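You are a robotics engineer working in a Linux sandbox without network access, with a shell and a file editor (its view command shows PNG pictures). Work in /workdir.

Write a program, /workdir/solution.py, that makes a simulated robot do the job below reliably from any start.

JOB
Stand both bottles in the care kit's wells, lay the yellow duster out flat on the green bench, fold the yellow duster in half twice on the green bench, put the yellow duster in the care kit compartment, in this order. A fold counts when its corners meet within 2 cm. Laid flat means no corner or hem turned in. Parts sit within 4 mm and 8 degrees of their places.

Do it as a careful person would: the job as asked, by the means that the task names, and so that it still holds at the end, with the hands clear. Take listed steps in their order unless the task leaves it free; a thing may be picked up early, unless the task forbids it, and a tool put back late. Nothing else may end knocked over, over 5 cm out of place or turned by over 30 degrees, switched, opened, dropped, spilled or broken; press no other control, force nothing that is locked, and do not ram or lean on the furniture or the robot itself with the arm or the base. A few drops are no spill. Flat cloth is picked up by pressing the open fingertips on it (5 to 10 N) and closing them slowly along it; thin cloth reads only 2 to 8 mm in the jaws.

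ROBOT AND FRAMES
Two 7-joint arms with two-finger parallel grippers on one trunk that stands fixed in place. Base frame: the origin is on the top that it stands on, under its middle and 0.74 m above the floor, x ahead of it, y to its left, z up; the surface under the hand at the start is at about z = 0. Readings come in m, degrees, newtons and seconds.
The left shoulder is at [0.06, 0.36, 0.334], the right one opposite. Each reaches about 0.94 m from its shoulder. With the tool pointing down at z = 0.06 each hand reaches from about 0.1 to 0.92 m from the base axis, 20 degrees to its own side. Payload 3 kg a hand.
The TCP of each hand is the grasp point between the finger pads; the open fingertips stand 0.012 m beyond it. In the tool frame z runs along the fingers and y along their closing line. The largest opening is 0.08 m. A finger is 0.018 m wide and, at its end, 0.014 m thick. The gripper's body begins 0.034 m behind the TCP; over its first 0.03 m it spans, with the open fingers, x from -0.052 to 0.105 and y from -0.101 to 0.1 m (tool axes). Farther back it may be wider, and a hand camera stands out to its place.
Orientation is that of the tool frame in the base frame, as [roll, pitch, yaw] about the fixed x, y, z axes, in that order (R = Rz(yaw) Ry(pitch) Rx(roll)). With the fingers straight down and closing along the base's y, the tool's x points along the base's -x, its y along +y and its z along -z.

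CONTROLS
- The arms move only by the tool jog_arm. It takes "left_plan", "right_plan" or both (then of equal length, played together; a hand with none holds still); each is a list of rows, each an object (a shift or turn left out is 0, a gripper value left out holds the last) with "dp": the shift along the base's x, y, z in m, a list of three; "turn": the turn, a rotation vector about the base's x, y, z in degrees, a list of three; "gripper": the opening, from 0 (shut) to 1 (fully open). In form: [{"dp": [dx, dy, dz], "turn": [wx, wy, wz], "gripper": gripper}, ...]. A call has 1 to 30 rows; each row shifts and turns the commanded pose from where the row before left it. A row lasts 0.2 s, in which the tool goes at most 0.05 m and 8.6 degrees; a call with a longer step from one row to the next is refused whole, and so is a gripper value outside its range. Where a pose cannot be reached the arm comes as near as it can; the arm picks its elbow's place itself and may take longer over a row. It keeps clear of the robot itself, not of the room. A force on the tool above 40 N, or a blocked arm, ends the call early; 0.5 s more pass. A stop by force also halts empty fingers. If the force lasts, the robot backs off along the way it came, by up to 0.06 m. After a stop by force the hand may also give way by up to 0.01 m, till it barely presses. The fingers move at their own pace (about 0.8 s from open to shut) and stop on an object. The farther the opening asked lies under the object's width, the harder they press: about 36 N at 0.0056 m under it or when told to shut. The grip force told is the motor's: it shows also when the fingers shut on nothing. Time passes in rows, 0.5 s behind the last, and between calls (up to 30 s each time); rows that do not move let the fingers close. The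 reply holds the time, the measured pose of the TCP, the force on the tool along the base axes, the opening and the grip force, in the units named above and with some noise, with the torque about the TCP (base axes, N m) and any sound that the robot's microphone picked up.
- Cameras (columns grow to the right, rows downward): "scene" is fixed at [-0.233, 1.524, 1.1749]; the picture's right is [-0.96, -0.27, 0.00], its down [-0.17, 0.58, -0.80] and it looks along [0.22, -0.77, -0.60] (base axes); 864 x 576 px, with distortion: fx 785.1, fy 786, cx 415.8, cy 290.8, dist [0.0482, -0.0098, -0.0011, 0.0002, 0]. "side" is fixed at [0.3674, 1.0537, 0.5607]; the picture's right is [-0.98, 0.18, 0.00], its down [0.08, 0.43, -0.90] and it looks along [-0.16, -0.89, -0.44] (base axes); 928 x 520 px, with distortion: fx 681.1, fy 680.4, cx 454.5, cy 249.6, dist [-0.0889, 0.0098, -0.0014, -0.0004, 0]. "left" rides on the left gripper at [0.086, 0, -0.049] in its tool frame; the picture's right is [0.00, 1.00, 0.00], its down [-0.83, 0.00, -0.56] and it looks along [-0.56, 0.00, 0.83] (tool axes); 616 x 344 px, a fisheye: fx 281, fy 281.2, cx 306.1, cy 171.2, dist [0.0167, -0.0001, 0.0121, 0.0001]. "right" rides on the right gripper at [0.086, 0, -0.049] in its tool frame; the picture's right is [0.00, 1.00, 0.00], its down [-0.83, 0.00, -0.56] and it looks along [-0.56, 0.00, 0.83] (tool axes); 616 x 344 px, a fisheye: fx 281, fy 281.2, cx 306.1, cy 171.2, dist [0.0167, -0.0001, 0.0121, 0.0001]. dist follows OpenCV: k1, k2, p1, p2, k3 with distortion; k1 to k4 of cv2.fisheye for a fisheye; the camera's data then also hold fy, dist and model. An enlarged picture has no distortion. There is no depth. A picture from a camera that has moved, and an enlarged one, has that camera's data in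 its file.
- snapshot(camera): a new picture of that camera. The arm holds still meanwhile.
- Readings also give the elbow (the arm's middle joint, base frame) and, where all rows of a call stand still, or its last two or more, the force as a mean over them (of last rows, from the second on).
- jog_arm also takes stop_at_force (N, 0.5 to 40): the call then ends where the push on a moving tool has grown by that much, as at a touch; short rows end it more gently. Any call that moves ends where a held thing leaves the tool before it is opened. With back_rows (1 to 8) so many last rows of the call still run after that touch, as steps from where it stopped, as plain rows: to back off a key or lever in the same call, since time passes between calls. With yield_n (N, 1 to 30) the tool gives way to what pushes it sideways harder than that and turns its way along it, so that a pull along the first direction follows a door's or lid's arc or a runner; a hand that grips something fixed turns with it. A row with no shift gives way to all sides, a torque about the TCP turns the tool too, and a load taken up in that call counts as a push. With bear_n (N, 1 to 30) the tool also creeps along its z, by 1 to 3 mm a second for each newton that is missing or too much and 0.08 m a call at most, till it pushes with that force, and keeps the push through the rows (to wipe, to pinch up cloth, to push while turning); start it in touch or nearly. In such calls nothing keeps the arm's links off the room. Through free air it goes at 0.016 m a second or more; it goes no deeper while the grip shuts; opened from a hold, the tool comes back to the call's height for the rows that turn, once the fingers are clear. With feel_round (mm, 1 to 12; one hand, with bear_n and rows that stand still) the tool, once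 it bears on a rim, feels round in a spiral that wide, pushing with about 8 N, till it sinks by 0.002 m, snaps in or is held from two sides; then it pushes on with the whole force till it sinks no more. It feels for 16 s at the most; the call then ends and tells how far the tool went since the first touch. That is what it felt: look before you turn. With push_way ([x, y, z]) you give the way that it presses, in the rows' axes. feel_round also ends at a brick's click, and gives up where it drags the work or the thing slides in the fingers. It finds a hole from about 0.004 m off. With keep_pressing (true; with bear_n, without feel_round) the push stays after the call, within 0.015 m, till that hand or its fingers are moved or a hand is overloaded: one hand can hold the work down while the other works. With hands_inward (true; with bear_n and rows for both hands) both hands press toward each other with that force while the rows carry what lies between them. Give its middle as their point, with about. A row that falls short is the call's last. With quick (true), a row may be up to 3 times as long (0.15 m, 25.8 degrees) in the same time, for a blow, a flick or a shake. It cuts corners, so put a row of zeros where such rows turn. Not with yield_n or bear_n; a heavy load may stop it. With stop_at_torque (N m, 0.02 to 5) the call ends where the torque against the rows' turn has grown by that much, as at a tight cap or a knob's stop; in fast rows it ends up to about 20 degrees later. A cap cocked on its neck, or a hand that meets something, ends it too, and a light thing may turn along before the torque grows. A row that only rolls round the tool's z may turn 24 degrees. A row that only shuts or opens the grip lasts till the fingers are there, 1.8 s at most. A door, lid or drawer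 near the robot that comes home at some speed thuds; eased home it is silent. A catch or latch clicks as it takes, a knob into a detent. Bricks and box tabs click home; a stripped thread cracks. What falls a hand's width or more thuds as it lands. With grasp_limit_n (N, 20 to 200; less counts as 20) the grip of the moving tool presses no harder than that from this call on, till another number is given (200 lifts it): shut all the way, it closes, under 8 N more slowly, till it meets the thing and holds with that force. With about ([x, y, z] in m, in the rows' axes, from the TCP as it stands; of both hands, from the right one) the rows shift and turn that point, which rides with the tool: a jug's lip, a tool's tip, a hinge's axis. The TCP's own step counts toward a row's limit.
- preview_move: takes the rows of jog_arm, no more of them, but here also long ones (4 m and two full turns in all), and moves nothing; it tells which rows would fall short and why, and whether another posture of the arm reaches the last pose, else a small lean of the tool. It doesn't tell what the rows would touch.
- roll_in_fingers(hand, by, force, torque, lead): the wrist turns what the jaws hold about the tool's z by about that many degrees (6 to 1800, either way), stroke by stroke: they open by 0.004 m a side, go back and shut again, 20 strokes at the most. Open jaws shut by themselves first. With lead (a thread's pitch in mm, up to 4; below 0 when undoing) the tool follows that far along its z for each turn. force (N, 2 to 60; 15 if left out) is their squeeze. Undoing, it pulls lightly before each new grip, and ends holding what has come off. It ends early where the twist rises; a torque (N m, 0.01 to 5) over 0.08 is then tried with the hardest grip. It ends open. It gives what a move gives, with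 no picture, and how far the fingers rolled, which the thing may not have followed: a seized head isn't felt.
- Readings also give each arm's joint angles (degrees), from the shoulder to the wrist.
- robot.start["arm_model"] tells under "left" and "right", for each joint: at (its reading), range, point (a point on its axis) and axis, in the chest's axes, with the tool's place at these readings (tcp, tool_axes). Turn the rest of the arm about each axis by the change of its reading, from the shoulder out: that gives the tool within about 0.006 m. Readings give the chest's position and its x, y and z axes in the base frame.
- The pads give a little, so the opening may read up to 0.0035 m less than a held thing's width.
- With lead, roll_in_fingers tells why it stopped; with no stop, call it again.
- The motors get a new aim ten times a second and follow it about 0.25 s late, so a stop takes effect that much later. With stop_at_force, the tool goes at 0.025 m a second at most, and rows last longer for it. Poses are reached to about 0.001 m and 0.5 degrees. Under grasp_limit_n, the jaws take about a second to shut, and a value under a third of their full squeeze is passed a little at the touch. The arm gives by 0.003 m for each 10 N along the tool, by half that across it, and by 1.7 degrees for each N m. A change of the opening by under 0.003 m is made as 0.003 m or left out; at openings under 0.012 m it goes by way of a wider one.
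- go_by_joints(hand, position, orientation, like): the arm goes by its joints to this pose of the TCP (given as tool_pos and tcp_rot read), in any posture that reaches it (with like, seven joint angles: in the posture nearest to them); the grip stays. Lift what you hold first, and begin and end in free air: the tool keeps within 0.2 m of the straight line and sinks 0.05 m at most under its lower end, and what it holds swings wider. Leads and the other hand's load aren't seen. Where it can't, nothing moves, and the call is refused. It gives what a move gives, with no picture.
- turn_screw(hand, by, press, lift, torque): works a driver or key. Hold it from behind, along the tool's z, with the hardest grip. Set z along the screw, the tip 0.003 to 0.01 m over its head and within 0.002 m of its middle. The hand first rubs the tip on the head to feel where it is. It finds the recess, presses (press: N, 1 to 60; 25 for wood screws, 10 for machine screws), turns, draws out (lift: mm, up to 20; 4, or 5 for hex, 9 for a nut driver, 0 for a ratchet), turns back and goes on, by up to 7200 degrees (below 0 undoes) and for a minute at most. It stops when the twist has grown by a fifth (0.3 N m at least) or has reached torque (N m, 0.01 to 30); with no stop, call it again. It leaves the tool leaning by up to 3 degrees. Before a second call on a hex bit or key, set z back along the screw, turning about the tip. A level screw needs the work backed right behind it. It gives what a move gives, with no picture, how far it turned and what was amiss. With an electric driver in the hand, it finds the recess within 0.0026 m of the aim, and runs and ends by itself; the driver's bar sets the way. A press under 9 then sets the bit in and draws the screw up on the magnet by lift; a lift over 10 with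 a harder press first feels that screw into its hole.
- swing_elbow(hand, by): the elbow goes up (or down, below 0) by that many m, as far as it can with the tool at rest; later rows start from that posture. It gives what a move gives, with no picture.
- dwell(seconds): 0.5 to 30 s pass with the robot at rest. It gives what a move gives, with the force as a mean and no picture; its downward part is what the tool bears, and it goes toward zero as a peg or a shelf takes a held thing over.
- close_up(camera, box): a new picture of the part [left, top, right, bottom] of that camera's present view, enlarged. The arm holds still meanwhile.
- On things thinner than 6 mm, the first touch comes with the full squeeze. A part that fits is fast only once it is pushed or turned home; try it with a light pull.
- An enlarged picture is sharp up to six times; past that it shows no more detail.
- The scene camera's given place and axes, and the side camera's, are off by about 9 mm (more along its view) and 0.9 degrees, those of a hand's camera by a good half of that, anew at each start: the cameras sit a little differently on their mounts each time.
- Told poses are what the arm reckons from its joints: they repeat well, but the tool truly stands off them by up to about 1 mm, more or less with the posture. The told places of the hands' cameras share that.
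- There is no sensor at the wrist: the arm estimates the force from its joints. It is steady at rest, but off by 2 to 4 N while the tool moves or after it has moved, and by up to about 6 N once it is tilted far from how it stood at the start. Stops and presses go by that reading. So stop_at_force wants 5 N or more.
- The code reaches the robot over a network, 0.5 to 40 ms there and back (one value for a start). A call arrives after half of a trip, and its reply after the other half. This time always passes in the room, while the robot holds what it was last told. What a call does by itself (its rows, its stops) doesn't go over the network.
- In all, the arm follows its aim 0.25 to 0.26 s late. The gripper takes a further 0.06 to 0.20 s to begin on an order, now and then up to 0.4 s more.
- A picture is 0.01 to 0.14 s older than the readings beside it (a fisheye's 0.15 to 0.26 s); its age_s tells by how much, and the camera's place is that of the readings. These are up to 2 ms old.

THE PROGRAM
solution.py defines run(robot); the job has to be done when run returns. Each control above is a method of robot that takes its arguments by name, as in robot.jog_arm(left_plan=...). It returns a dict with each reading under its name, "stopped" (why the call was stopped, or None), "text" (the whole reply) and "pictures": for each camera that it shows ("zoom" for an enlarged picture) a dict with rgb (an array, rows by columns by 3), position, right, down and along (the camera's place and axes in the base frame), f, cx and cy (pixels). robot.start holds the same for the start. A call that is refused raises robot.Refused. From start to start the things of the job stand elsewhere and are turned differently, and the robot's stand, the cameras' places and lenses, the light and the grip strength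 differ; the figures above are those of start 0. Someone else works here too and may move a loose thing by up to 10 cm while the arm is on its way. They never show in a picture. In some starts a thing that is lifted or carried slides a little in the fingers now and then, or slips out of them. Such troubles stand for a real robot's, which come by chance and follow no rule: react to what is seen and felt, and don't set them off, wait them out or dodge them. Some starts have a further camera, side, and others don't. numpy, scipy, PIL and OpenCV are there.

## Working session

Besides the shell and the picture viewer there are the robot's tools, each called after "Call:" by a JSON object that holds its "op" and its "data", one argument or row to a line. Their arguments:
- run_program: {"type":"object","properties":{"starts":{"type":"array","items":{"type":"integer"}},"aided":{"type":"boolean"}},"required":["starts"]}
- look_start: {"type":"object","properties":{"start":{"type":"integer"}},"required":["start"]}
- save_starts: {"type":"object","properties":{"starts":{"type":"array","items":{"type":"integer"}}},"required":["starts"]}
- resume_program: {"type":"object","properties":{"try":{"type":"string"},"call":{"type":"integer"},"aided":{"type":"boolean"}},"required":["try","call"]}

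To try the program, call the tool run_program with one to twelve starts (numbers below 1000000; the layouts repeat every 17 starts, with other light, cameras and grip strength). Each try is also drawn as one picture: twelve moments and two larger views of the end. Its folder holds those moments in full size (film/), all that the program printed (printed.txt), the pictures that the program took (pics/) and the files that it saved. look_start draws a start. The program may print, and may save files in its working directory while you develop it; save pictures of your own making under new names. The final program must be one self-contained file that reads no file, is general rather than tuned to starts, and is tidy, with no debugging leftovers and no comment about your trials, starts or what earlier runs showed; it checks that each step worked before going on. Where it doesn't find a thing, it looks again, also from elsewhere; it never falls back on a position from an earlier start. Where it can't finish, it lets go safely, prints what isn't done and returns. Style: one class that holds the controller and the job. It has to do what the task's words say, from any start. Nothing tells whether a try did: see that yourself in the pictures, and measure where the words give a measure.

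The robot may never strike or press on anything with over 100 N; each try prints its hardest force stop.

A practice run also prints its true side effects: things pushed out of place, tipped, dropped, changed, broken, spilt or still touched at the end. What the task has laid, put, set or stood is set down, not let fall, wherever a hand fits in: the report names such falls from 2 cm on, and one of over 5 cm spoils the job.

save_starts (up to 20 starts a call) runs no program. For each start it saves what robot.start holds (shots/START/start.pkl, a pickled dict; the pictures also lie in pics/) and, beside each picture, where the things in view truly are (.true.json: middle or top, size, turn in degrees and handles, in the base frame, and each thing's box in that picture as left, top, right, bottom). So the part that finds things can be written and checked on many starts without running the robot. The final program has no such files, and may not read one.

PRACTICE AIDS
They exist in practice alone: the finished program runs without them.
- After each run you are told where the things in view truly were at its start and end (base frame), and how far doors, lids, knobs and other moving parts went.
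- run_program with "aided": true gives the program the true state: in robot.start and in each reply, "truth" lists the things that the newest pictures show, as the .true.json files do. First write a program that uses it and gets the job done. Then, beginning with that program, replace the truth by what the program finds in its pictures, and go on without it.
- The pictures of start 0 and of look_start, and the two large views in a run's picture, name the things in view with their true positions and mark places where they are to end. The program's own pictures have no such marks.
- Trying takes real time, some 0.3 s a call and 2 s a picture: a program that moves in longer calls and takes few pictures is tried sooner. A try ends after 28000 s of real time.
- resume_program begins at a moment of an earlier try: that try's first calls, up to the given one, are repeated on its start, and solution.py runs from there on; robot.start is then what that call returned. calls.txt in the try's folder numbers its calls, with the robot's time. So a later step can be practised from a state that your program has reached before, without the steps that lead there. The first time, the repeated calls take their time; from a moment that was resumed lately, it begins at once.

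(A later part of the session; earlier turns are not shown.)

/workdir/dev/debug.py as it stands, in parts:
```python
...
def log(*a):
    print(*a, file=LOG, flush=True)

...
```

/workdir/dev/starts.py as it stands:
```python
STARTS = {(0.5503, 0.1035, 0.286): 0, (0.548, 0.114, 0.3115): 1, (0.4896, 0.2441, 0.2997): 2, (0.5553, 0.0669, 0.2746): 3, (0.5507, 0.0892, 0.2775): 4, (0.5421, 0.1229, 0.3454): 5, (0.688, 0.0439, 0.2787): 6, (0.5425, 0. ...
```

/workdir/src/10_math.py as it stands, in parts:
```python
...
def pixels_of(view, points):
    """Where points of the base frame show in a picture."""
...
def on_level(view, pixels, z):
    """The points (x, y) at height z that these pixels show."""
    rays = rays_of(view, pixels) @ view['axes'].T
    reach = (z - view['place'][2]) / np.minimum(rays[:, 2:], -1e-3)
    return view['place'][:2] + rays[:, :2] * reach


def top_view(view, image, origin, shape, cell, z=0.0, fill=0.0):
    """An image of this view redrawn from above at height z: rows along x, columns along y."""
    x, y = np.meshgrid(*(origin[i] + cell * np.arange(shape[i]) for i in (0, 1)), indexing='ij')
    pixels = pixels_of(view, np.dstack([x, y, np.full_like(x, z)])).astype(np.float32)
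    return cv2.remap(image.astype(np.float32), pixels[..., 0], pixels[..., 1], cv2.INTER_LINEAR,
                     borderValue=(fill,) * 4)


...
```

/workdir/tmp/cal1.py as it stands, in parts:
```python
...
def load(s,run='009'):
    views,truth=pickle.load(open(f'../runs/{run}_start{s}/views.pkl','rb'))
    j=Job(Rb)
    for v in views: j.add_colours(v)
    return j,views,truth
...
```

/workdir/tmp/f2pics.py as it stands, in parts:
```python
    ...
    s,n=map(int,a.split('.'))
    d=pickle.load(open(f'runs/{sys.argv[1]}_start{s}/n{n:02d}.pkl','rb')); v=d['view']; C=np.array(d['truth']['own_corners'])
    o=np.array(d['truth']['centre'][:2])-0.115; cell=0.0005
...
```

```bash
cd /workdir; cat src/00_head.py src/50_duster.py; for s in runs/090_start*; do echo "$s $(grep -c 'RES MOVED' $s/log.txt) $(grep 'RES MOVED wooden' $s/log.txt | head -4 | cut -c26-80 | tr '\n' ';')"; done
```

```text
"""Stows two bottles in a care kit, then spreads, folds and stows a duster.

A hand pose is the array [x, y, z, yaw, pitch, roll, opening]: the TCP in m, the turn about the
vertical (0: jaws close along y, camera toward the robot), the degrees by which the wrist leans
away from the camera (pitch) and along the closing line (roll), and the jaws' opening in m.
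"""
import itertools
import time

import cv2
import numpy as np
from scipy.optimize import least_squares
from scipy.sparse.csgraph import dijkstra
from scipy.spatial.transform import Rotation

LEFT, RIGHT = 'left', 'right'
HANDS = (LEFT, RIGHT)
OTHER = {LEFT: RIGHT, RIGHT: LEFT}
SIDE = {LEFT: 1.0, RIGHT: -1.0}
SQUARE = np.array([[1, 1], [-1, 1], [-1, -1], [1, -1]])
FULL_OPENING = 0.08
FINGERS_DOWN = Rotation.from_euler('y', 180, degrees=True)
CAMERA_MOUNT = np.array([0.086, 0.0, -0.049])
CAMERA_AXES = np.array([[0, 1, 0], [-0.827, 0, -0.562], [-0.562, 0, 0.827]])

# Balls (tool x, y, z, radius) that enclose the two fingers, the gripper, its camera and the wrist.
HAND_BALLS = np.array([
    [0, 0, -0.004, 0.014], [0, 0, -0.004, 0.014], [0, -0.07, -0.066, 0.036], [0, -0.025, -0.066, 0.036],
    [0, 0.025, -0.066, 0.036], [0, 0.07, -0.066, 0.036], [0.088, 0, -0.052, 0.022],
    [0.05, 0, -0.08, 0.025], [-0.035, 0, -0.07, 0.028], [0, -0.04, -0.13, 0.052],
    [0, 0.04, -0.13, 0.052], [0, 0, -0.19, 0.058], [0, 0, -0.255, 0.05]])
UPPER_ARM, FOREARM, WRIST_OFFSET, HAND_LENGTH = 0.327, 0.393, 0.088, 0.2104
FOREARM_KINK, SPAN_RANGE = 0.215, (0.245, 0.68)
LINK_RADII = (0.08, 0.085, 0.075, 0.07, 0.075, 0.085, 0.085)
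JOINT_LIMITS = ((-160, -95, -60, 10, -130, 5, -204), (160, 95, 60, 171, 130, 175, 115))
ELBOW = len(HAND_BALLS) + 5
# The (pitch, roll) from which a hand's lean is picked, when one hand works and when two do.
LEANS = {1: np.array(list(itertools.product(range(-40, 61, 10), range(-30, 31, 15))), float),
         2: np.array(list(itertools.product((-30, -20, -10, 0, 10, 20, 32, 45), (-18, 0, 18))), float)}
MAST_BALLS = np.array([[0, 0, z, 0.06] for z in np.arange(0.03, 0.9, 0.08)])
BASE_BALLS = np.array([[0, 0, -0.28, 0.085], [0, 0, -0.2, 0.075], [0, 0, -0.11, 0.085], [0, 0, 0, 0.11]])

# The left hand's poses for the first look over the bench; the right hand mirrors them.
SURVEY = ((0.42, 0.33, 0.4, 0, 15, 0), (0.45, 0.22, 0.33, -65, 25, 0), (0.4, 0.36, 0.3, 35, 5, 0), (0.44, 0.2, 0.36, 0, 18, 12))
MAP_ORIGIN, MAP_SHAPE, MAP_CELL = np.array([-0.1, -0.8]), (450, 800), 0.002
CLUTTER_HEIGHT, HANDLE_HEIGHT = 0.12, 0.063
TRAVEL_HEIGHT, SWING_DISTANCE, SMOOTH, STEADY, WORST_COST = 0.1, 0.15, 0.03, 100.0, 14.0

# The kit's own frame has its origin in the kit's middle and x toward the wells.
KIT_HALF, KIT_TOP, KIT_FLOOR = np.array([0.135, 0.105]), 0.03, 0.005
COMPARTMENT_MIDDLE, COMPARTMENT_HALF = np.array([-0.0315, 0.0]), np.array([0.098, 0.1])
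CAP_RADIUS, CAP_HEIGHT, SHOULDER_HEIGHT = 0.01, 0.018, 0.012
BOTTLES = {
    'yellow oil bottle': dict(radius=0.015, height=0.098, label=(0.029, 0.0635), well=(0.1, -0.048), white=False),
    'white polish bottle': dict(radius=0.02, height=0.113, label=(0.0425, 0.0765), well=(0.1, 0.047), white=True)}

DUSTER, LAYER, TWILL, FINGER_HALF = 0.315, 0.0023, 0.0095, 0.009
NARROW_PINCH, PINCH, WIDE_PINCH = 0.03, 0.044, 0.074
HEM_INSET, BEAK, ASTRIDE, SWEEP, FOLD_GAP = 0.012, 0.028, 0.124, 0.048, 0.02
# Stops of the hands with a hanging duster: how far short of their goal, and how high the fingertips are.
LANDING = ((0.18, 0.33), (0.283, 0.28), (0.213, 0.25), (0.143, 0.2), (0.088, 0.145), (0.053, 0.095), (0.023, 0.055),
           (-0.014, 0.024), (0, 0.005))
# What the jaws read with a pleat of so many layers between them.
ANY_LAYERS, ONE_LAYER = (0.0009, 1.0), (0.0009, 0.0034)

# Seconds of real time for the whole job, and for one round of spreading, folding and putting away.
PATIENCE, ROUND_TIME = 26000, 1500


class Trouble(Exception):
    """A step could not be done."""

    # ------------------------------------------------------------------ seeing the duster

    def see_duster(self):
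        """The duster's outline as seen from above; looks again, also from elsewhere, if it isn't seen whole."""
        targets = [self.duster_place, self.duster_place, (0.38, 0.3), (0.38, -0.1), self.kit[:2], (0.3, 0.1)]
        for attempt in range(8):
            target = np.array(targets[attempt % len(targets)])
            hand = LEFT if target[1] > -0.08 else RIGHT
            view = self.look_at(hand, raised(target, 0.0), 0.46 + 0.03 * min(attempt, 2), 0, 310 + 16 * min(attempt, 2))
            mask = self.cloth_mask(view, 0.001)
            if not mask.any():
                continue
            outline = max(cv2.findContours(mask, cv2.RETR_EXTERNAL, cv2.CHAIN_APPROX_NONE)[0], key=len)
            outline = MAP_ORIGIN + 0.001 * outline[:, 0, ::-1]
            self.duster_place = middle = (outline.min(axis=0) + outline.max(axis=0)) / 2
            beyond = outline + 0.006 * (outline - middle) / np.linalg.norm(outline - middle, axis=1, keepdims=True)
            if sampled(view, view['smooth'], raised(beyond, 0.0))[:, 3].min() > 0.5:
                self.map_bench([view])
                return self.described(view, outline)
            targets.insert(attempt + 1, middle)
        raise Trouble('the duster is not to be seen')

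    def described(self, view, outline):
        """The duster's measures, from its outline and from the shading within it.

        Its frame is the least rectangle around it; its quad follows the edges near each corner of that.
        """
        area = cv2.contourArea(outline.astype(np.float32), True)
        outline = outline if area > 0 else outline[::-1]
        outline = np.mean([np.roll(outline, shift, axis=0) for shift in (-1, 0, 1)], axis=0)
        length = np.cumsum(np.linalg.norm(outline - np.roll(outline, 1, axis=0), axis=1))
        steps = np.arange(0, length[-1], 0.002)
        outline = np.column_stack([np.interp(steps, length, column, period=length[-1]) for column in outline.T])
        colours = view['smooth'][..., :3]
        shading = np.linalg.norm(blurred(colours, 0.5) - blurred(colours, 2.5), axis=2)
        view['shading'] = (shading / np.linalg.norm(colours, axis=2).clip(0.05)).astype(np.float32)
        frame = cv2.boxPoints(cv2.minAreaRect(outline.astype(np.float32))).astype(float)
        frame = frame if cv2.contourArea(frame.astype(np.float32), True) > 0 else frame[::-1]
        size = np.sort(np.linalg.norm(frame[:2] - frame[1:3], axis=1))
        quad = np.zeros((4, 2))
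        for index, point in enumerate(frame):
            sides = unit(frame[[index - 1, index - 3]] - point)
            local = (outline - point) @ sides.T
            bands = [local[(np.abs(local[:, 1 - axis] - 0.035) < 0.02) & (local[:, axis] < 0.04), axis] for axis in (0, 1)]
            quad[index] = point + np.array([np.median(band) if len(band) else 0.04 for band in bands]) @ sides
        edges = np.roll(quad, -1, axis=0) - quad
        depth = np.min([(outline - start) @ across(unit(edge)) for start, edge in zip(quad, edges)], axis=0)
        u, v = np.meshgrid(*[np.linspace(0.025, 0.975, 200)] * 2, indexing='ij')
        points = np.dstack([(1 - u) * (1 - v), u * (1 - v), u * v, (1 - u) * v]) @ quad
        light = sampled(view, np.log(colours[..., :2].mean(axis=2) + 0.02), raised(points, 0.002))
        return dict(view=view, outline=outline, area=abs(area) / DUSTER ** 2, fill=abs(area) / size.prod(), frame=frame,
                    size=size, middle=frame.mean(axis=0), quad=quad, sides=np.linalg.norm(edges, axis=1),
                    missing=np.linalg.norm(outline[:, None] - quad, axis=2).min(axis=0), waviness=np.abs(depth).max(),
                    relief=np.abs(blurred(light, 1.5) - blurred(light, 9)).max(), corners=self.corners_of(view, outline))

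    @staticmethod
    def corners_of(view, outline):
        """The convex corners of an outline, which runs anticlockwise with points 2 mm apart.

        A corner's merit, and that of its hems, is the log odds of its being the duster's own rather than a fold:
        a fold is rounded, and so is shaded differently from the cloth beside it.
        """
        count = len(outline)
        before, after = (np.roll(outline, shift, axis=0) - outline for shift in (8, -8))
        angles = (np.degrees(np.arctan2(*before.T[::-1]) - np.arctan2(*after.T[::-1]))) % 360
        inward = unit(np.roll(outline, -3, axis=0) - np.roll(outline, 3, axis=0))[:, None, ::-1] * [-1, 1]
        bands = sampled(view, np.log(view['smooth'][..., :2].clip(0.02)).mean(axis=2),
                        raised(outline[:, None] + inward * np.array([[2, 3, 4, 12, 15, 18]]).T / 1000, 0.002))
        rounding = np.abs(bands[:, :3].mean(axis=1) - bands[:, 3:].mean(axis=1))
        corners = []
        for index in np.flatnonzero((angles < 135) & (angles <= np.min(
                [np.roll(angles, shift) for shift in range(-7, 8)], axis=0))):
            lines, runs, shades = [], [], []
            for way in (1, -1):
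                points = outline[(index + way * np.arange(3, count // 2)) % count]
                run = 8
                while run < min(len(points), 160):
                    off = (points[:run] - points[0]) @ across(unit(points[run] - points[0]))
                    bend = unit(points[run] - points[run - 5]) @ unit(points[run - 5] - points[max(run - 25, 0)])
                    if np.abs(off).max() > 0.002 + 0.00008 * run or bend < 0.8:
                        break
                    run += 1
                near = points[:int(np.clip(run - 3, 6, 25))]
                direction = np.linalg.svd(near - near.mean(axis=0))[2][0]
                lines.append((near.mean(axis=0), direction * np.sign(direction @ (near[-1] - near[0]))))
                runs.append(points[max(run - 3, 0)])
                shades.append([rounding[(index + way * np.arange(6, end)) % count].mean() for end in (22, run)])
            (first, along), (second, back) = lines
            angle = (bearing(back) - bearing(along)) % 360
            point = outline[index]
            if 30 < angle < 150:
                point = first + along * ((second - first) @ across(back)) / (along @ across(back))
            blunt = np.linalg.norm(outline - point, axis=1).min()
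            near, whole = np.transpose(shades)
            corners.append(dict(tip=outline[index], point=point if blunt < 0.012 else outline[index],
                                merit=-0.9 * np.log(near.sum() + 0.003) - 0.04 * abs(angle - 90) - 1.5,
                                hems=-0.55 * np.log(whole + 0.003) - 200 * blunt - 0.7, sides=(along, back), ends=runs,
                                runs=np.linalg.norm(np.array(runs) - point, axis=1)))
        return corners

    @staticmethod
    def shading_at(duster, points):
        return sampled(duster['view'], duster['view']['shading'], raised(points, 0.002))

    @staticmethod
    def curling_corners(duster):
        """The two corners on the diagonal that crosses the twill's ribs, which are the ones that curl."""
        count, cell, view = 320, 0.0005, duster['view']
        weave = top_view(view, np.log(view['rgb'][..., :2].mean(axis=2) + 4), duster['middle'] - count * cell / 2,
                         (count, count), cell, 0.002)
        power = np.abs(np.fft.fft2((weave - blurred(weave, 8)) * np.outer(*[np.hanning(count)] * 2))) ** 2
        waves = grid(*[np.fft.fftfreq(count, cell)] * 2)
        ribs = np.abs(np.linalg.norm(waves, axis=1) * TWILL - 1) < 0.2
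        return max((duster['quad'][first::2] for first in (0, 1)), key=lambda pair: power.ravel()[
            ribs & (np.abs(unit(waves) @ unit(pair[1] - pair[0])) > 0.98)].max())
runs/090_start340 7 
runs/090_start341 6 
runs/090_start342 8 
runs/090_start343 7 
runs/090_start344 7 
runs/090_start346 7 
runs/090_start347 6 
runs/090_start350 6 
runs/090_start352 31  [0.292, -0.364, 0.015] [0.283, -0.386, 0.015] 0; [0.284, -0.384, 0.015] [0.274, -0.406, 0.015] 0; [0.274, -0.407, 0.015] [0.272, -0.42, 0.015] 0; [0.272, -0.42, 0.015] [0.305, -0.155, 0.015] 0;
runs/090_start353 7 
runs/090_start354 7 
runs/090_start355 14  [0.433, -0.184, 0.015] [0.413, -0.23, 0.015] 0; [0.413, -0.23, 0.015] [0.406, -0.259, 0.015] 0;
```

```bash
cd /workdir; grep -n -B14 -A4 'RES MOVED wooden' runs/090_start355/log.txt | cut -c1-220 | head -70
```

```text
646-   swing left [ 0.382 -0.012  0.1   50.375 45.     0.     0.05 ] [ 37.705  20.268   0.    132.765  64.185  51.717  35.269] [35.5, 20.1, 2.3, 133.0, 63.5, 51.0, 35.8] [-0.     0.     0.     0.142 -0.1   -0.157  0.03 ]
647-  #359 jog_arm rt=1655 t=640.1 | l1 [0.3813, -0.0113, 0.0637] F=[1.9, -0.5, 0.5] o=0.0499 g=0.1 | r1 [0.2083, 0.1322, 0.0632] F=[-0.9, 0.9, 0.7] o=0.0499 g=0.2
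648-  #360 preview_move rt=1655 t=None
649-  preview every row is in reach
650-RES note 19 tug 40.5 0.859 0.87 call 360 rt 1655
651-  #361 jog_arm rt=1657 t=641.1 | l1 [0.382, -0.0119, 0.0338] F=[0.7, 2.1, 3.3] o=0.0499 g=0.1 | r1 [0.2081, 0.1321, 0.0306] F=[0.2, 1.5, -0.8] o=0.0499 g=0.1
652-  !! stopped in row 1 (left hand): the force on the tool passed its limit at 40 N (the readings are from after the stop); the commanded pose is now the measured one [] q=[34.4, 30.5, 3.8, 129.0, 68.0, 47.8, 28.2] [71
653-  #362 jog_arm rt=1663 t=643.0 | r6 [0.208, 0.1326, 0.0161] F=[-1.5, 0.2, 1.1] o=0.0499 g=0.0
654-  !! stopped in row 6 (right hand): the force on the tool changed by as much as was asked; the commanded pose now lies on the row's line, as far along as the tool got [] q=[34.4, 30.5, 3.8, 129.1, 68.1, 47.7, 28.1] [
655-  #363 jog_arm rt=1667 t=644.0 | l7 [0.3822, -0.0118, 0.0336] F=[1.4, 1.8, 2.6] o=0.0499 g=0.0
656-  !! stopped in row 2 (left hand): the force on the tool changed by as much as was asked; the commanded pose now lies on the row's line, as far along as the tool got [] q=[34.3, 30.5, 3.9, 129.0, 68.1, 47.7, 28.0] [7
657-touch {'right': np.float64(0.0033), 'left': np.float64(0.0202)}
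658-  #364 jog_arm rt=1669 t=644.6 | l1 [0.3823, -0.0118, 0.0336] F=[-0.2, 2.9, 3.7] o=0.0499 g=0.0 | r1 [0.208, 0.1326, 0.0159] F=[-1.7, -0.6, 2.0] o=0.0499 g=0.1
659-  #365 jog_arm rt=1677 t=646.4 | l6 [0.3377, -0.0644, 0.0332] F=[0.4, 4.1, 5.2] o=0.0498 g=0.1 | r6 [0.1639, 0.0792, 0.016] F=[-0.1, 1.3, 1.2] o=0.0499 g=0.0
660:RES MOVED wooden care kit [0.433, -0.184, 0.015] [0.413, -0.23, 0.015] 0
661-RES MOVED white polish bottle [0.474, -0.287, 0.061] [0.471, -0.324, 0.062] 0
662-RES MOVED yellow oil bottle [0.379, -0.28, 0.054] [0.376, -0.333, 0.054] 0
663-  #366 jog_arm rt=1683 t=648.3 | l6 [0.3376, -0.064, 0.0996] F=[1.7, 2.2, 0.6] o=0.0499 g=0.1 | r6 [0.1639, 0.079, 0.1006] F=[-1.0, 1.4, -0.6] o=0.0499 g=0.0
664-  #367 go_by_joints rt=1686 t=651.1
--
822-  #450 go_by_joints rt=2061 t=801.0
823-   swing right [ 0.432 -0.032  0.1   66.563 20.     0.     0.05 ] [ 43.543  22.082  -0.    123.969  -9.659  52.857 -15.906] [43.1, 22.1, 0.5, 124.0, -10.0, 52.8, -15.6] [-0.     0.     0.     0.054 -0.1    0.096  0.0
824-  #451 jog_arm rt=2062 t=802.2 | l1 [0.2438, 0.0499, 0.0634] F=[-2.6, 1.5, 1.5] o=0.0498 g=0.0 | r1 [0.4321, -0.0324, 0.0641] F=[-1.0, 0.7, -1.3] o=0.0499 g=0.1
825-  #452 preview_move rt=2063 t=None
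826-  preview every row is in reach
827-RES note 24 tug 22.5 0.791 0.79 call 452 rt 2063
828-  #453 jog_arm rt=2064 t=802.9 | l1 [0.2437, 0.0495, 0.0237] F=[0.0, 2.7, 1.9] o=0.0498 g=0.0 | r1 [0.4319, -0.032, 0.0251] F=[0.6, 0.3, -0.1] o=0.0499 g=0.1
829-  #454 jog_arm rt=2071 t=804.6 | l5 [0.2437, 0.0492, 0.0168] F=[0.1, 0.9, 1.0] o=0.0498 g=0.1
830-  !! stopped in row 5 (left hand): the force on the tool changed by as much as was asked; the commanded pose now lies on the row's line, as far along as the tool got [] q=[54.7, 20.1, 5.5, 149.6, -39.7, 28.4, -15.2] 
831-  #455 jog_arm rt=2079 t=806.4 | r5 [0.4326, -0.0317, 0.0174] F=[-1.4, 0.4, 0.5] o=0.0499 g=0.0
832-  !! stopped in row 5 (right hand): the force on the tool changed by as much as was asked; the commanded pose now lies on the row's line, as far along as the tool got [] q=[54.8, 20.0, 5.5, 149.6, -39.7, 28.4, -15.2]
833-touch {'left': np.float64(0.0032), 'right': np.float64(0.0037)}
834-  #456 jog_arm rt=2082 t=807.1 | l1 [0.2436, 0.0491, 0.0166] F=[-1.1, 2.1, 3.6] o=0.0498 g=0.0 | r1 [0.4315, -0.0322, 0.017] F=[-0.1, 0.6, 1.6] o=0.0499 g=0.1
835-  #457 jog_arm rt=2090 t=808.8 | l6 [0.2179, -0.011, 0.0164] F=[0.4, 1.5, 5.5] o=0.0499 g=0.2 | r6 [0.4059, -0.0919, 0.017] F=[-1.0, 3.3, 1.7] o=0.0498 g=0.0
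836:RES MOVED wooden care kit [0.413, -0.23, 0.015] [0.406, -0.259, 0.015] 0
837-RES MOVED white polish bottle [0.471, -0.324, 0.062] [0.467, -0.351, 0.062] 0
838-RES MOVED yellow oil bottle [0.376, -0.333, 0.054] [0.372, -0.363, 0.054] 0
839-  #458 jog_arm rt=2098 t=810.7 | l6 [0.2182, -0.0106, 0.1003] F=[-0.2, 0.3, -1.0] o=0.0498 g=0.1 | r6 [0.4055, -0.0926, 0.0994] F=[-0.6, 1.0, -1.4] o=0.0499 g=0.1
840-  #459 go_by_joints rt=2102 t=813.2
```

```bash
cd /workdir; for s in runs/090_start*; do echo "== $s"; grep -E 'RES fold1|RES RESULT F|RES landing|RES strip|RES packet' $s/log.txt | cut -c1-150 | grep -v '^ ' | sed 's/curling.*//' ; done | head -150
```

```text
== runs/090_start340
RES fold1 [0.41 0.03] [-0. -1.] 
RES RESULT F1 [  5.   5. 312. 316. 317. 311.]
RES strip [0.162 0.321] 0.959
RES landing 0.1 [1. 0.] [0.44 0.  ]
RES RESULT F2 [ 7. 24. 23.  3. 24.  7.]
RES packet [0.166 0.167] 0.936 0.262
RES fold1 [0.41 0.03] [0. 1.] 
RES RESULT F1 [316. 312.   5.   7. 318. 310.]
RES strip [0.163 0.32 ] 0.961
RES landing 0.1 [1. 0.] [0.44 0.  ]
RES RESULT F2 [ 5. 17. 21. 10. 18. 14.]
RES packet [0.161 0.166] 0.917 0.247
RES fold1 [0.41 0.03] [-0. -1.] 
RES RESULT F1 [  7.   3. 316. 310. 309. 317.]
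RES strip [0.162 0.322] 0.965
RES landing 0.1 [1. 0.] [0.44 0.  ]
RES RESULT F2 [ 1. 47. 21. 26. 22. 27.]
RES packet [0.167 0.173] 0.886 0.258
== runs/090_start341
RES fold1 [0.37 0.01] [-0. -1.] 
RES RESULT F1 [ 27.  16. 293. 288. 299. 283.]
RES strip [0.083 0.322] 0.777
RES fold1 [0.37 0.01] [0. 1.] 
RES RESULT F1 [ 10.   6. 312. 319. 318. 313.]
RES strip [0.161 0.321] 0.973
RES landing 1.9 [1. 0.] [0.41 0.  ]
RES RESULT F2 [16. 29. 20.  3. 28. 18.]
RES packet [0.165 0.167] 0.901 0.251
== runs/090_start342
RES fold1 [0.41 0.03] [-0. -1.] 
RES RESULT F1 [310. 315.   6.   5. 315. 310.]
RES strip [0.161 0.322] 0.97
RES landing 0.1 [1. 0.] [0.44 0.  ]
RES RESULT F2 [22. 16. 55. 38. 54. 40.]
RES packet [0.173 0.181] 0.846 0.267
== runs/090_start343
RES fold1 [0.41 0.03] [-0. -1.] 
RES RESULT F1 [  7.  24. 315. 294. 311. 299.]
RES strip [0.161 0.321] 0.978
RES landing 0.1 [1. 0.] [0.44 0.  ]
RES RESULT F2 [26. 15.  7.  8. 22. 18.]
RES packet [0.159 0.163] 0.938 0.246
RES fold1 [0.41 0.03] [0. 1.] 
RES RESULT F1 [315. 313.   8.   5. 316. 312.]
RES strip [0.161 0.324] 0.962
RES landing 0.1 [1. 0.] [0.45 0.  ]
RES RESULT F2 [ 45.  43.  67.  68. 107.  24.]
RES packet [0.184 0.185] 0.808 0.278
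== runs/090_start344
RES fold1 [0.41 0.03] [-0. -1.] 
RES RESULT F1 [316. 316.   6.   6. 319. 313.]
RES strip [0.162 0.325] 0.969
RES landing 0.1 [1. 0.] [0.45 0.  ]
RES RESULT F2 [ 47.  14.  80. 109. 122.  68.]
RES packet [0.172 0.182] 0.851 0.269
RES fold1 [0.41 0.03] [0. 1.] 
RES RESULT F1 [  3.   7. 316. 314. 318. 312.]
RES strip [0.163 0.323] 0.955
RES landing 0.1 [1. 0.] [0.45 0.  ]
RES RESULT F2 [ 9.  3.  3. 12. 12.  5.]
RES packet [0.161 0.162] 0.945 0.249
== runs/090_start346
RES fold1 [0.41 0.03] [-0. -1.] 
RES RESULT F1 [315. 316.   3.   2. 317. 314.]
RES strip [0.163 0.32 ] 0.966
RES landing 0.1 [1. 0.] [0.44 0.  ]
RES RESULT F2 [ 7. 10. 10.  5. 13.  8.]
RES packet [0.156 0.161] 0.924 0.234
RES fold1 [0.41 0.03] [0. 1.] 
RES RESULT F1 [  8.   5. 313. 314. 318. 309.]
RES strip [0.162 0.324] 0.971
RES landing 0.1 [1. 0.] [0.45 0.  ]
RES RESULT F2 [ 9.  8. 18. 13. 19. 17.]
RES packet [0.164 0.17 ] 0.93 0.261
== runs/090_start347
RES fold1 [0.41 0.03] [0. 1.] 
RES RESULT F1 [  9.   9. 311. 314. 320. 305.]
RES strip [0.16  0.322] 0.964
RES landing 0.1 [1. 0.] [0.44 0.  ]
RES RESULT F2 [23. 13. 35. 17. 12. 39.]
RES packet [0.162 0.172] 0.917 0.257
RES fold1 [0.41 0.03] [-0. -1.] 
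RES RESULT F1 [316. 316.   3.   4. 317. 315.]
RES strip [0.161 0.318] 0.973
RES landing 0.1 [1. 0.] [0.44 0.  ]
RES RESULT F2 [ 6.  8.  6.  4. 10.  6.]
RES packet [0.16  0.161] 0.934 0.243
== runs/090_start350
RES fold1 [0.41 0.03] [0. 1.] 
RES RESULT F1 [  6.   2. 313. 313. 314. 312.]
RES strip [0.161 0.321] 0.964
RES landing 0.1 [1. 0.] [0.44 0.  ]
RES RESULT F2 [28. 51. 26.  3. 53. 27.]
RES packet [0.16  0.172] 0.881 0.244
== runs/090_start352
RES fold1 [0.41 0.03] [0. 1.] 
RES RESULT F1 [299. 317.  24.   7. 316. 301.]
RES strip [0.161 0.323] 0.975
RES landing 0.1 [1. 0.] [0.45 0.  ]
RES RESULT F2 [16.  8. 22.  9. 14. 17.]
RES packet [0.162 0.163] 0.951 0.254
== runs/090_start353
RES fold1 [0.41 0.03] [0. 1.] 
RES RESULT F1 [  4.   2. 318. 317. 318. 317.]
RES strip [0.162 0.321] 0.976
RES landing 0.1 [1. 0.] [0.44 0.  ]
RES RESULT F2 [5. 9. 5. 2. 8. 6.]
RES packet [0.161 0.161] 0.933 0.245
RES fold1 [0.41 0.03] [-0. -1.] 
RES RESULT F1 [  2.   6. 316. 315. 316. 315.]
RES strip [0.163 0.321] 0.964
RES landing 0.1 [1. 0.] [0.44 0.  ]
RES RESULT F2 [ 8.  3.  3. 11. 10.  4.]
RES packet [0.162 0.164] 0.969 0.26
RES fold1 [0.41 0.03] [0. 1.] 
RES RESULT F1 [315. 313.   4.   4. 313. 315.]
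RES strip [0.162 0.32 ] 0.974
RES landing 0.1 [1. 0.] [0.44 0.  ]
RES RESULT F2 [10.  9. 10. 26. 19. 18.]
RES packet [0.167 0.171] 0.944 0.272
== runs/090_start354
RES fold1 [0.41 0.03] [0. 1.] 
RES RESULT F1 [  2.   4. 316. 314. 317. 313.]
RES strip [0.162 0.32 ] 0.976
RES landing 0.1 [1. 0.] [0.44 0.  ]
RES RESULT F2 [32. 28. 12. 17. 44. 16.]
RES packet [0.161 0.164] 0.904 0.241
== runs/090_start355
RES fold1 [0.42 0.13] [0. 1.] 
RES RESULT F1 [ 10.  11. 314. 317. 324. 307.]
RES strip [0.162 0.325] 0.961
RES landing 0.5 [ 0.866 -0.5  ] [0.49 0.16]
RES RESULT F2 [55.  4. 33. 32. 35. 33.]
RES packet [0.171 0.18 ] 0.862 0.267
RES fold1 [0.42 0.13] [0. 1.] 
RES RESULT F1 [ 10.  14. 314. 316. 323. 307.]
RES strip [0.16  0.324] 0.964
RES fold1 [0.42 0.05] [-0. -1.] 
RES RESULT F1 [317. 312.   5.   9. 315. 314.]
RES strip [0.161 0.324] 0.968
RES landing 0.4 [1. 0.] [0.46 0.  ]
RES RESULT F2 [11. 18. 12. 13. 21. 15.]
RES packet [0.164 0.169] 0.924 0.258
```

```bash
cd /workdir; cat tmp/cu.py; cat tmp/off.py | head -40; ls runs/090_start340 | head -80 | tr '\n' ' '; cat dev/build.sh; wc -l dev/*.py | tail -30
```

```text
import sys; from off import *
out=[]
for i,f in enumerate(sorted(sum((glob.glob(g) for g in sys.argv[2:]),[]))):
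    d=pickle.load(open(f,'rb')); v=d['view']; C=np.array(d['truth']['own_corners'])
    h=float(sys.argv[1]); c=np.asarray(d['point'])[:2] if 'F1' in f else C[:,:2].mean(0); cell=2*h/400
    im=np.clip(top_view(v,v['rgb'],c-h,(400,400),cell,0.004),0,255).astype(np.uint8)[...,::-1].copy()
    P=on_level(v,pixels_of(v,C),0.004)
    for k,p in enumerate(P): cv2.circle(im,tuple(int(round(t)) for t in ((p[:2]-c+h)/cell)[::-1]),2,(0,0,255),-1,cv2.LINE_AA)
    D=np.linalg.norm(C[:,None]-C,axis=2)*1000
    lab=f"{f.split('start')[1][:7]} "+(f"{max(D[0,1],D[1,2],D[2,3],D[3,0]):.0f}/{D.max():.0f}" if 'F2' in f else f"{np.sort(D[np.argmin(np.linalg.norm(C[:,:2]-c,axis=1))])[1]:.0f}")
    cv2.putText(im,lab,(3,20),0,0.7,(255,255,255),2,cv2.LINE_AA); out.append(im)
while len(out)%5: out.append(out[0]*0)
cv2.imwrite('a.png',np.vstack([np.hstack(out[i:i+5]) for i in range(0,len(out),5)]))
import sys,os,pickle,glob,time,numpy as np,cv2
os.chdir('/workdir/tmp'); sys.path[:0]=['/workdir','/workdir/dev']
import solution; from solution import *
from fake import Fake
from mont import mont
def loadn(f):
    d=pickle.load(open(f,'rb')); sid=int(f.split('start')[1].split('/')[0])
    st=pickle.load(open(f'/workdir/shots/{sid if sid<20 else 0}/start.pkl','rb'))
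    j=Job(Spy(Fake(st))); j.trailing=None
    j.kit,j.bottles,j.walls,j.room,j.camera_error,j.bench_colour=d['kit'],d['bottles'],d['walls'],d['room'].astype(np.float32),d['err'],d['bench']
    j.robot.truth['yellow duster']=d['truth']
    v=d['view']; j.add_colours(v); v['smooth'][v['hidden'],3]=0
    m=j.cloth_mask(v,0.001); o=max(cv2.findContours(m,cv2.RETR_EXTERNAL,cv2.CHAIN_APPROX_NONE)[0],key=len); o=MAP_ORIGIN+0.001*o[:,0,::-1]
    j.duster=j.described(v,o)
    j.aim={h:j.resting(h) for h in HANDS}
    for h in HANDS:
        j.robot.r.s[h+'_tool_pos']=j.aim[h][:3].tolist(); j.robot.r.s[h+'_tcp_rot']=rotation_of(j.aim[h]).as_euler('xyz',degrees=True).tolist()
    j.raise_elbows=lambda:None; j.duster_place=j.duster['middle']
    return j,j.duster,d
c13_F1a1.pkl c13_F1a2.pkl c15_F2a3.pkl c15_F2b4.pkl c30_F1a5.pkl c30_F1a6.pkl c32_F2a7.pkl c32_F2b8.pkl c39_F1a10.pkl c39_F1a9.pkl calls.txt film film.png log.txt n01.jpg n01.pkl n02.jpg n02.pkl n03.jpg n03.pkl n04.jpg n04.pkl n05.jpg n05.pkl n06.jpg n06.pkl n07.jpg n07.pkl n08.jpg n08.pkl n09.jpg n09.pkl n10.jpg n10.pkl n11.jpg n11.pkl n12.jpg n12.pkl n13.jpg n13.pkl n14.jpg n14.pkl n15.jpg n15.pkl n16.jpg n16.pkl n17.jpg n17.pkl n18.jpg n18.pkl n19.jpg n19.pkl n20.jpg n20.pkl n21.jpg n21.pkl n22.jpg n22.pkl n23.jpg n23.pkl n24.jpg n24.pkl n25.jpg n25.pkl n26.jpg n26.pkl n27.jpg n27.pkl n28.jpg n28.pkl n29.jpg n29.pkl n30.jpg n30.pkl n31.jpg n31.pkl n32.jpg n32.pkl n33.jpg n33.pkl #!/bin/bash
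# build.sh [experiment.py ...]
cd /workdir
if [ -z "$1" ]; then cat src/*.py > solution.py; else cat $(ls src/*.py | grep -v 99_) dev/starts.py dev/debug.py "$@" > solution.py; fi
python3 -c "import ast;ast.parse(open('solution.py').read())" && wc -l solution.py
   19 dev/e_bed.py
    8 dev/e_bottle.py
   73 dev/e_f2.py
   17 dev/e_flat.py
   38 dev/e_fold.py
   50 dev/e_land.py
   91 dev/e_pinch.py
   10 dev/e_put.py
   22 dev/e_study.py
   43 dev/e_study_f2.py
   40 dev/e_study_land.py
   89 dev/e_study_put.py
   61 dev/e_study_turn.py
   11 dev/e_survey.py
    6 dev/e_tmp.py
   22 dev/fake.py
   10 dev/lg.py
   23 dev/mkstate.py
   22 dev/mont.py
   11 dev/seq.py
   18 dev/side.py
    1 dev/starts.py
   14 dev/state_212.py
   14 dev/state_ear.py
   14 dev/state_flap.py
   14 dev/state_flat.py
   14 dev/state_packet.py
   14 dev/state_strip.py
    1 dev/v.py
 1247 total
```

```bash
cd /workdir/tmp; cat > f2all.py <<'E'
import sys; from off import *
out=[]
for s in sorted(glob.glob('/workdir/runs/090_start*')):
    for line in open(s+'/log.txt'):
        if line.startswith('RES note') and line.split()[3]=='F2':
            n=int(line.split()[2]); d=pickle.load(open(f'{s}/n{n:02d}.pkl','rb')); v=d['view']
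            C=np.array(d['truth']['own_corners']); c=np.array(d['truth'].get('middle',C.mean(0)))[:2]; h=0.115; N=330; cell=2*h/N
            im=np.clip(top_view(v,v['rgb'],c-h,(N,N),cell,0.004),0,255).astype(np.uint8)[...,::-1].copy()
            P=on_level(v,pixels_of(v,C),0.004)
            for k in np.argsort(C[:,2]): cv2.circle(im,tuple(int(round(t)) for t in ((P[k,:2]-c+h)/cell)[::-1]),3,[(255,0,0),(0,160,0),(255,0,255),(0,0,255)][int(np.argsort(np.argsort(C[:,2]))[k])],-1,cv2.LINE_AA)
            D=np.linalg.norm(C[:,None]-C,axis=2)*1000
            cv2.putText(im,f"{s[-3:]}.{n} {D.max():.0f}",(3,20),0,0.7,(255,255,255),2,cv2.LINE_AA); out.append(im)
while len(out)%6: out.append(out[0]*0)
cv2.imwrite('a.png',np.vstack([np.hstack(out[i:i+6]) for i in range(0,len(out),6)]))
print(d['truth'].keys())
E
python3 f2all.py
```

```text
dict_keys(['name', 'centre', 'corners', 'top_z', 'own_corners', 'lies_open'])
```

View /workdir/tmp/a.png

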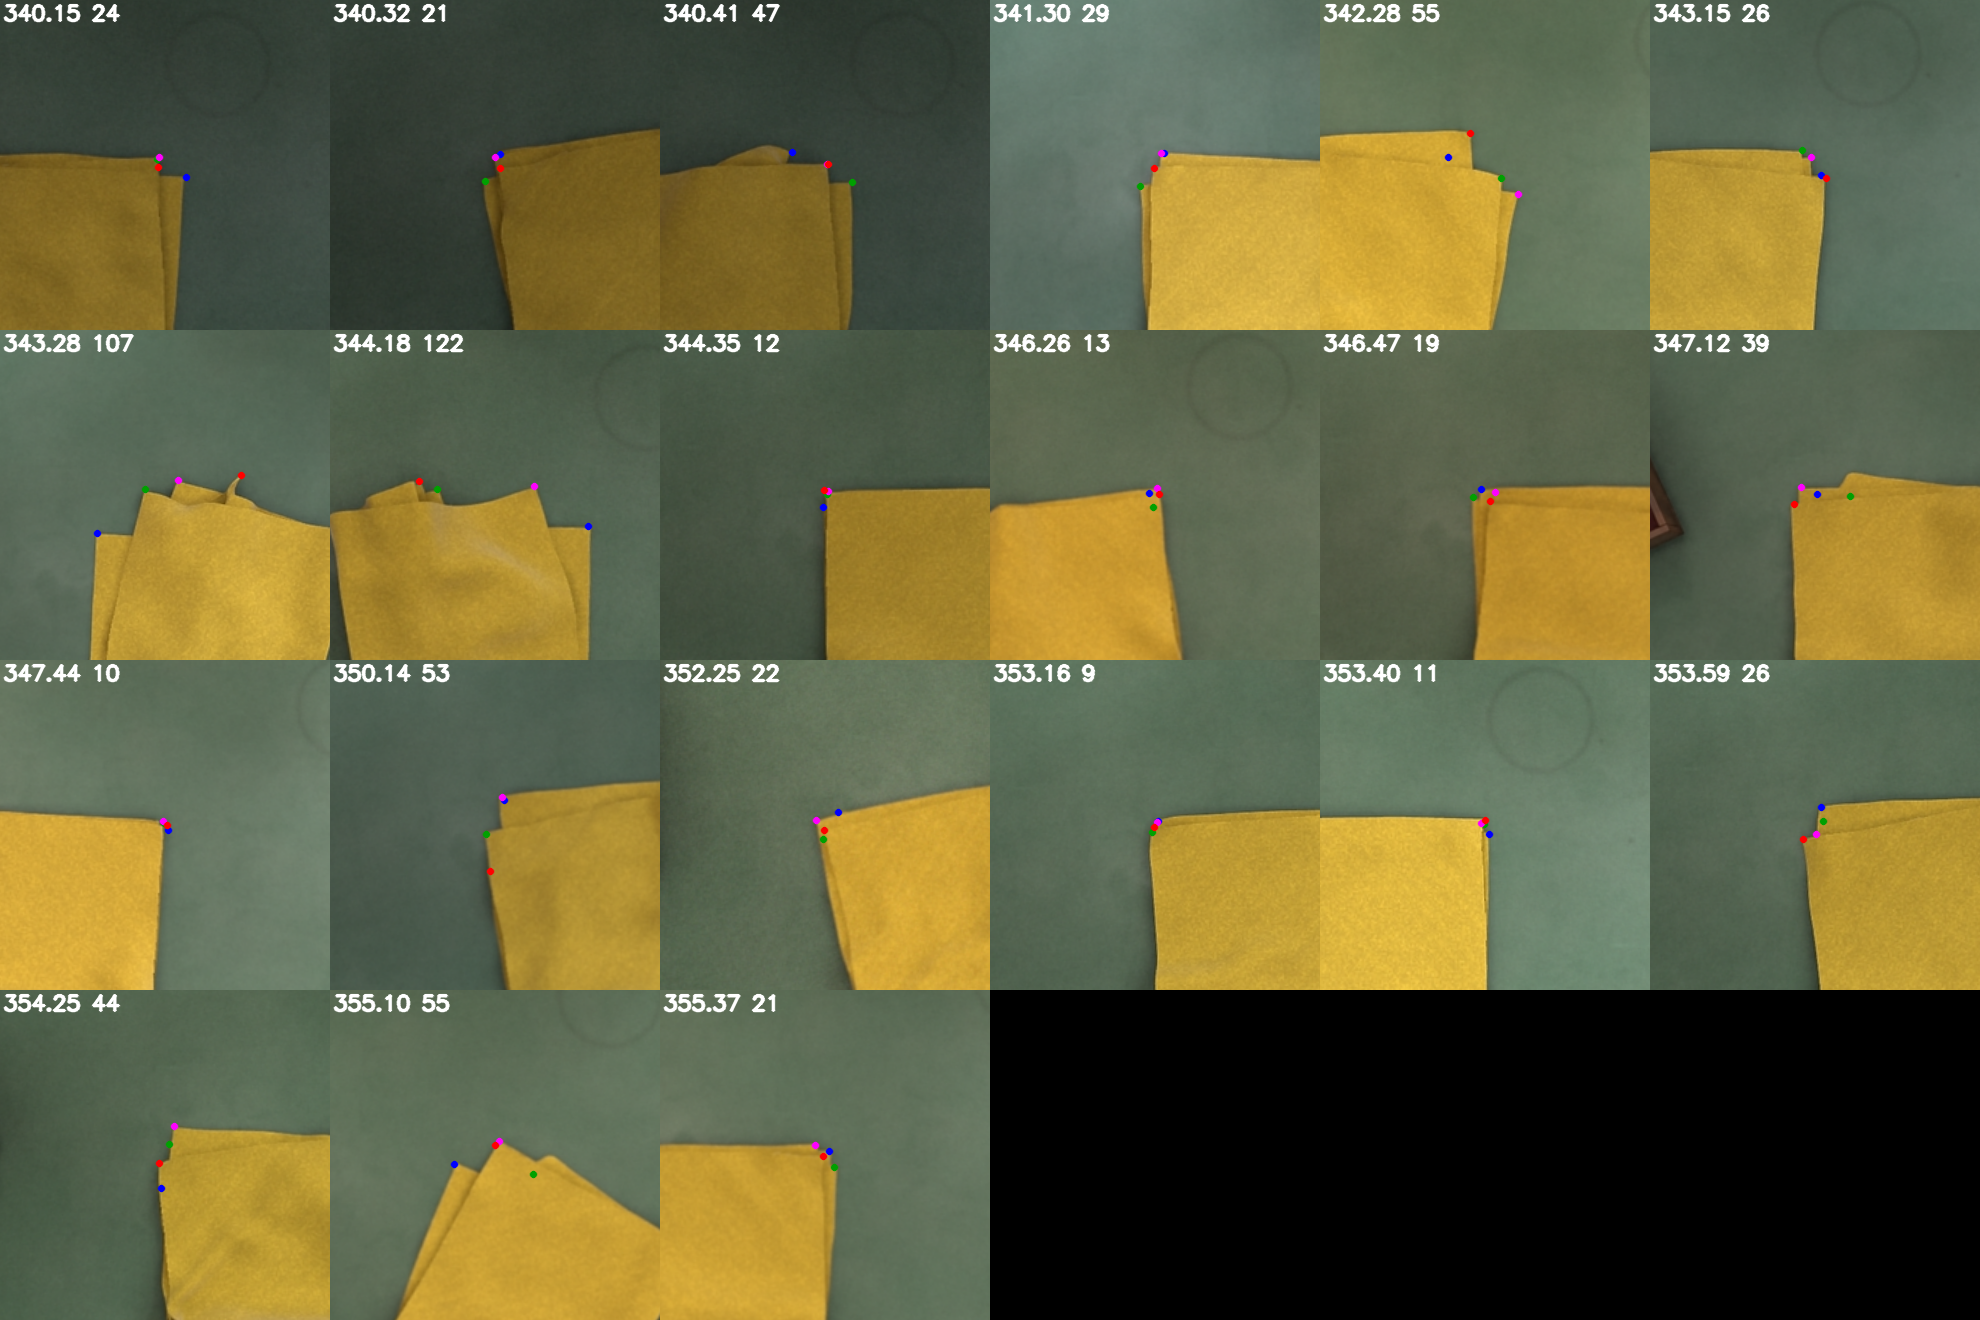

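```bash
cd /workdir/tmp; ls /workdir/runs/0[89]*/c*F2a*.pkl | wc -l; ls /workdir/runs/0[89]*/c*.pkl | sed 's/.*runs.//' | awk -F/ '{print $1}' | sort | uniq -c; python3 cu.py 0.04 '/workdir/runs/090*/c*F2a*.pkl'
```

```text
23
      3 088_start212
      1 089_start212
     10 090_start340
      2 090_start341
      2 090_start342
      6 090_start343
      8 090_start344
     12 090_start346
     12 090_start347
      2 090_start350
      6 090_start352
     16 090_start353
      2 090_start354
      7 090_start355
```

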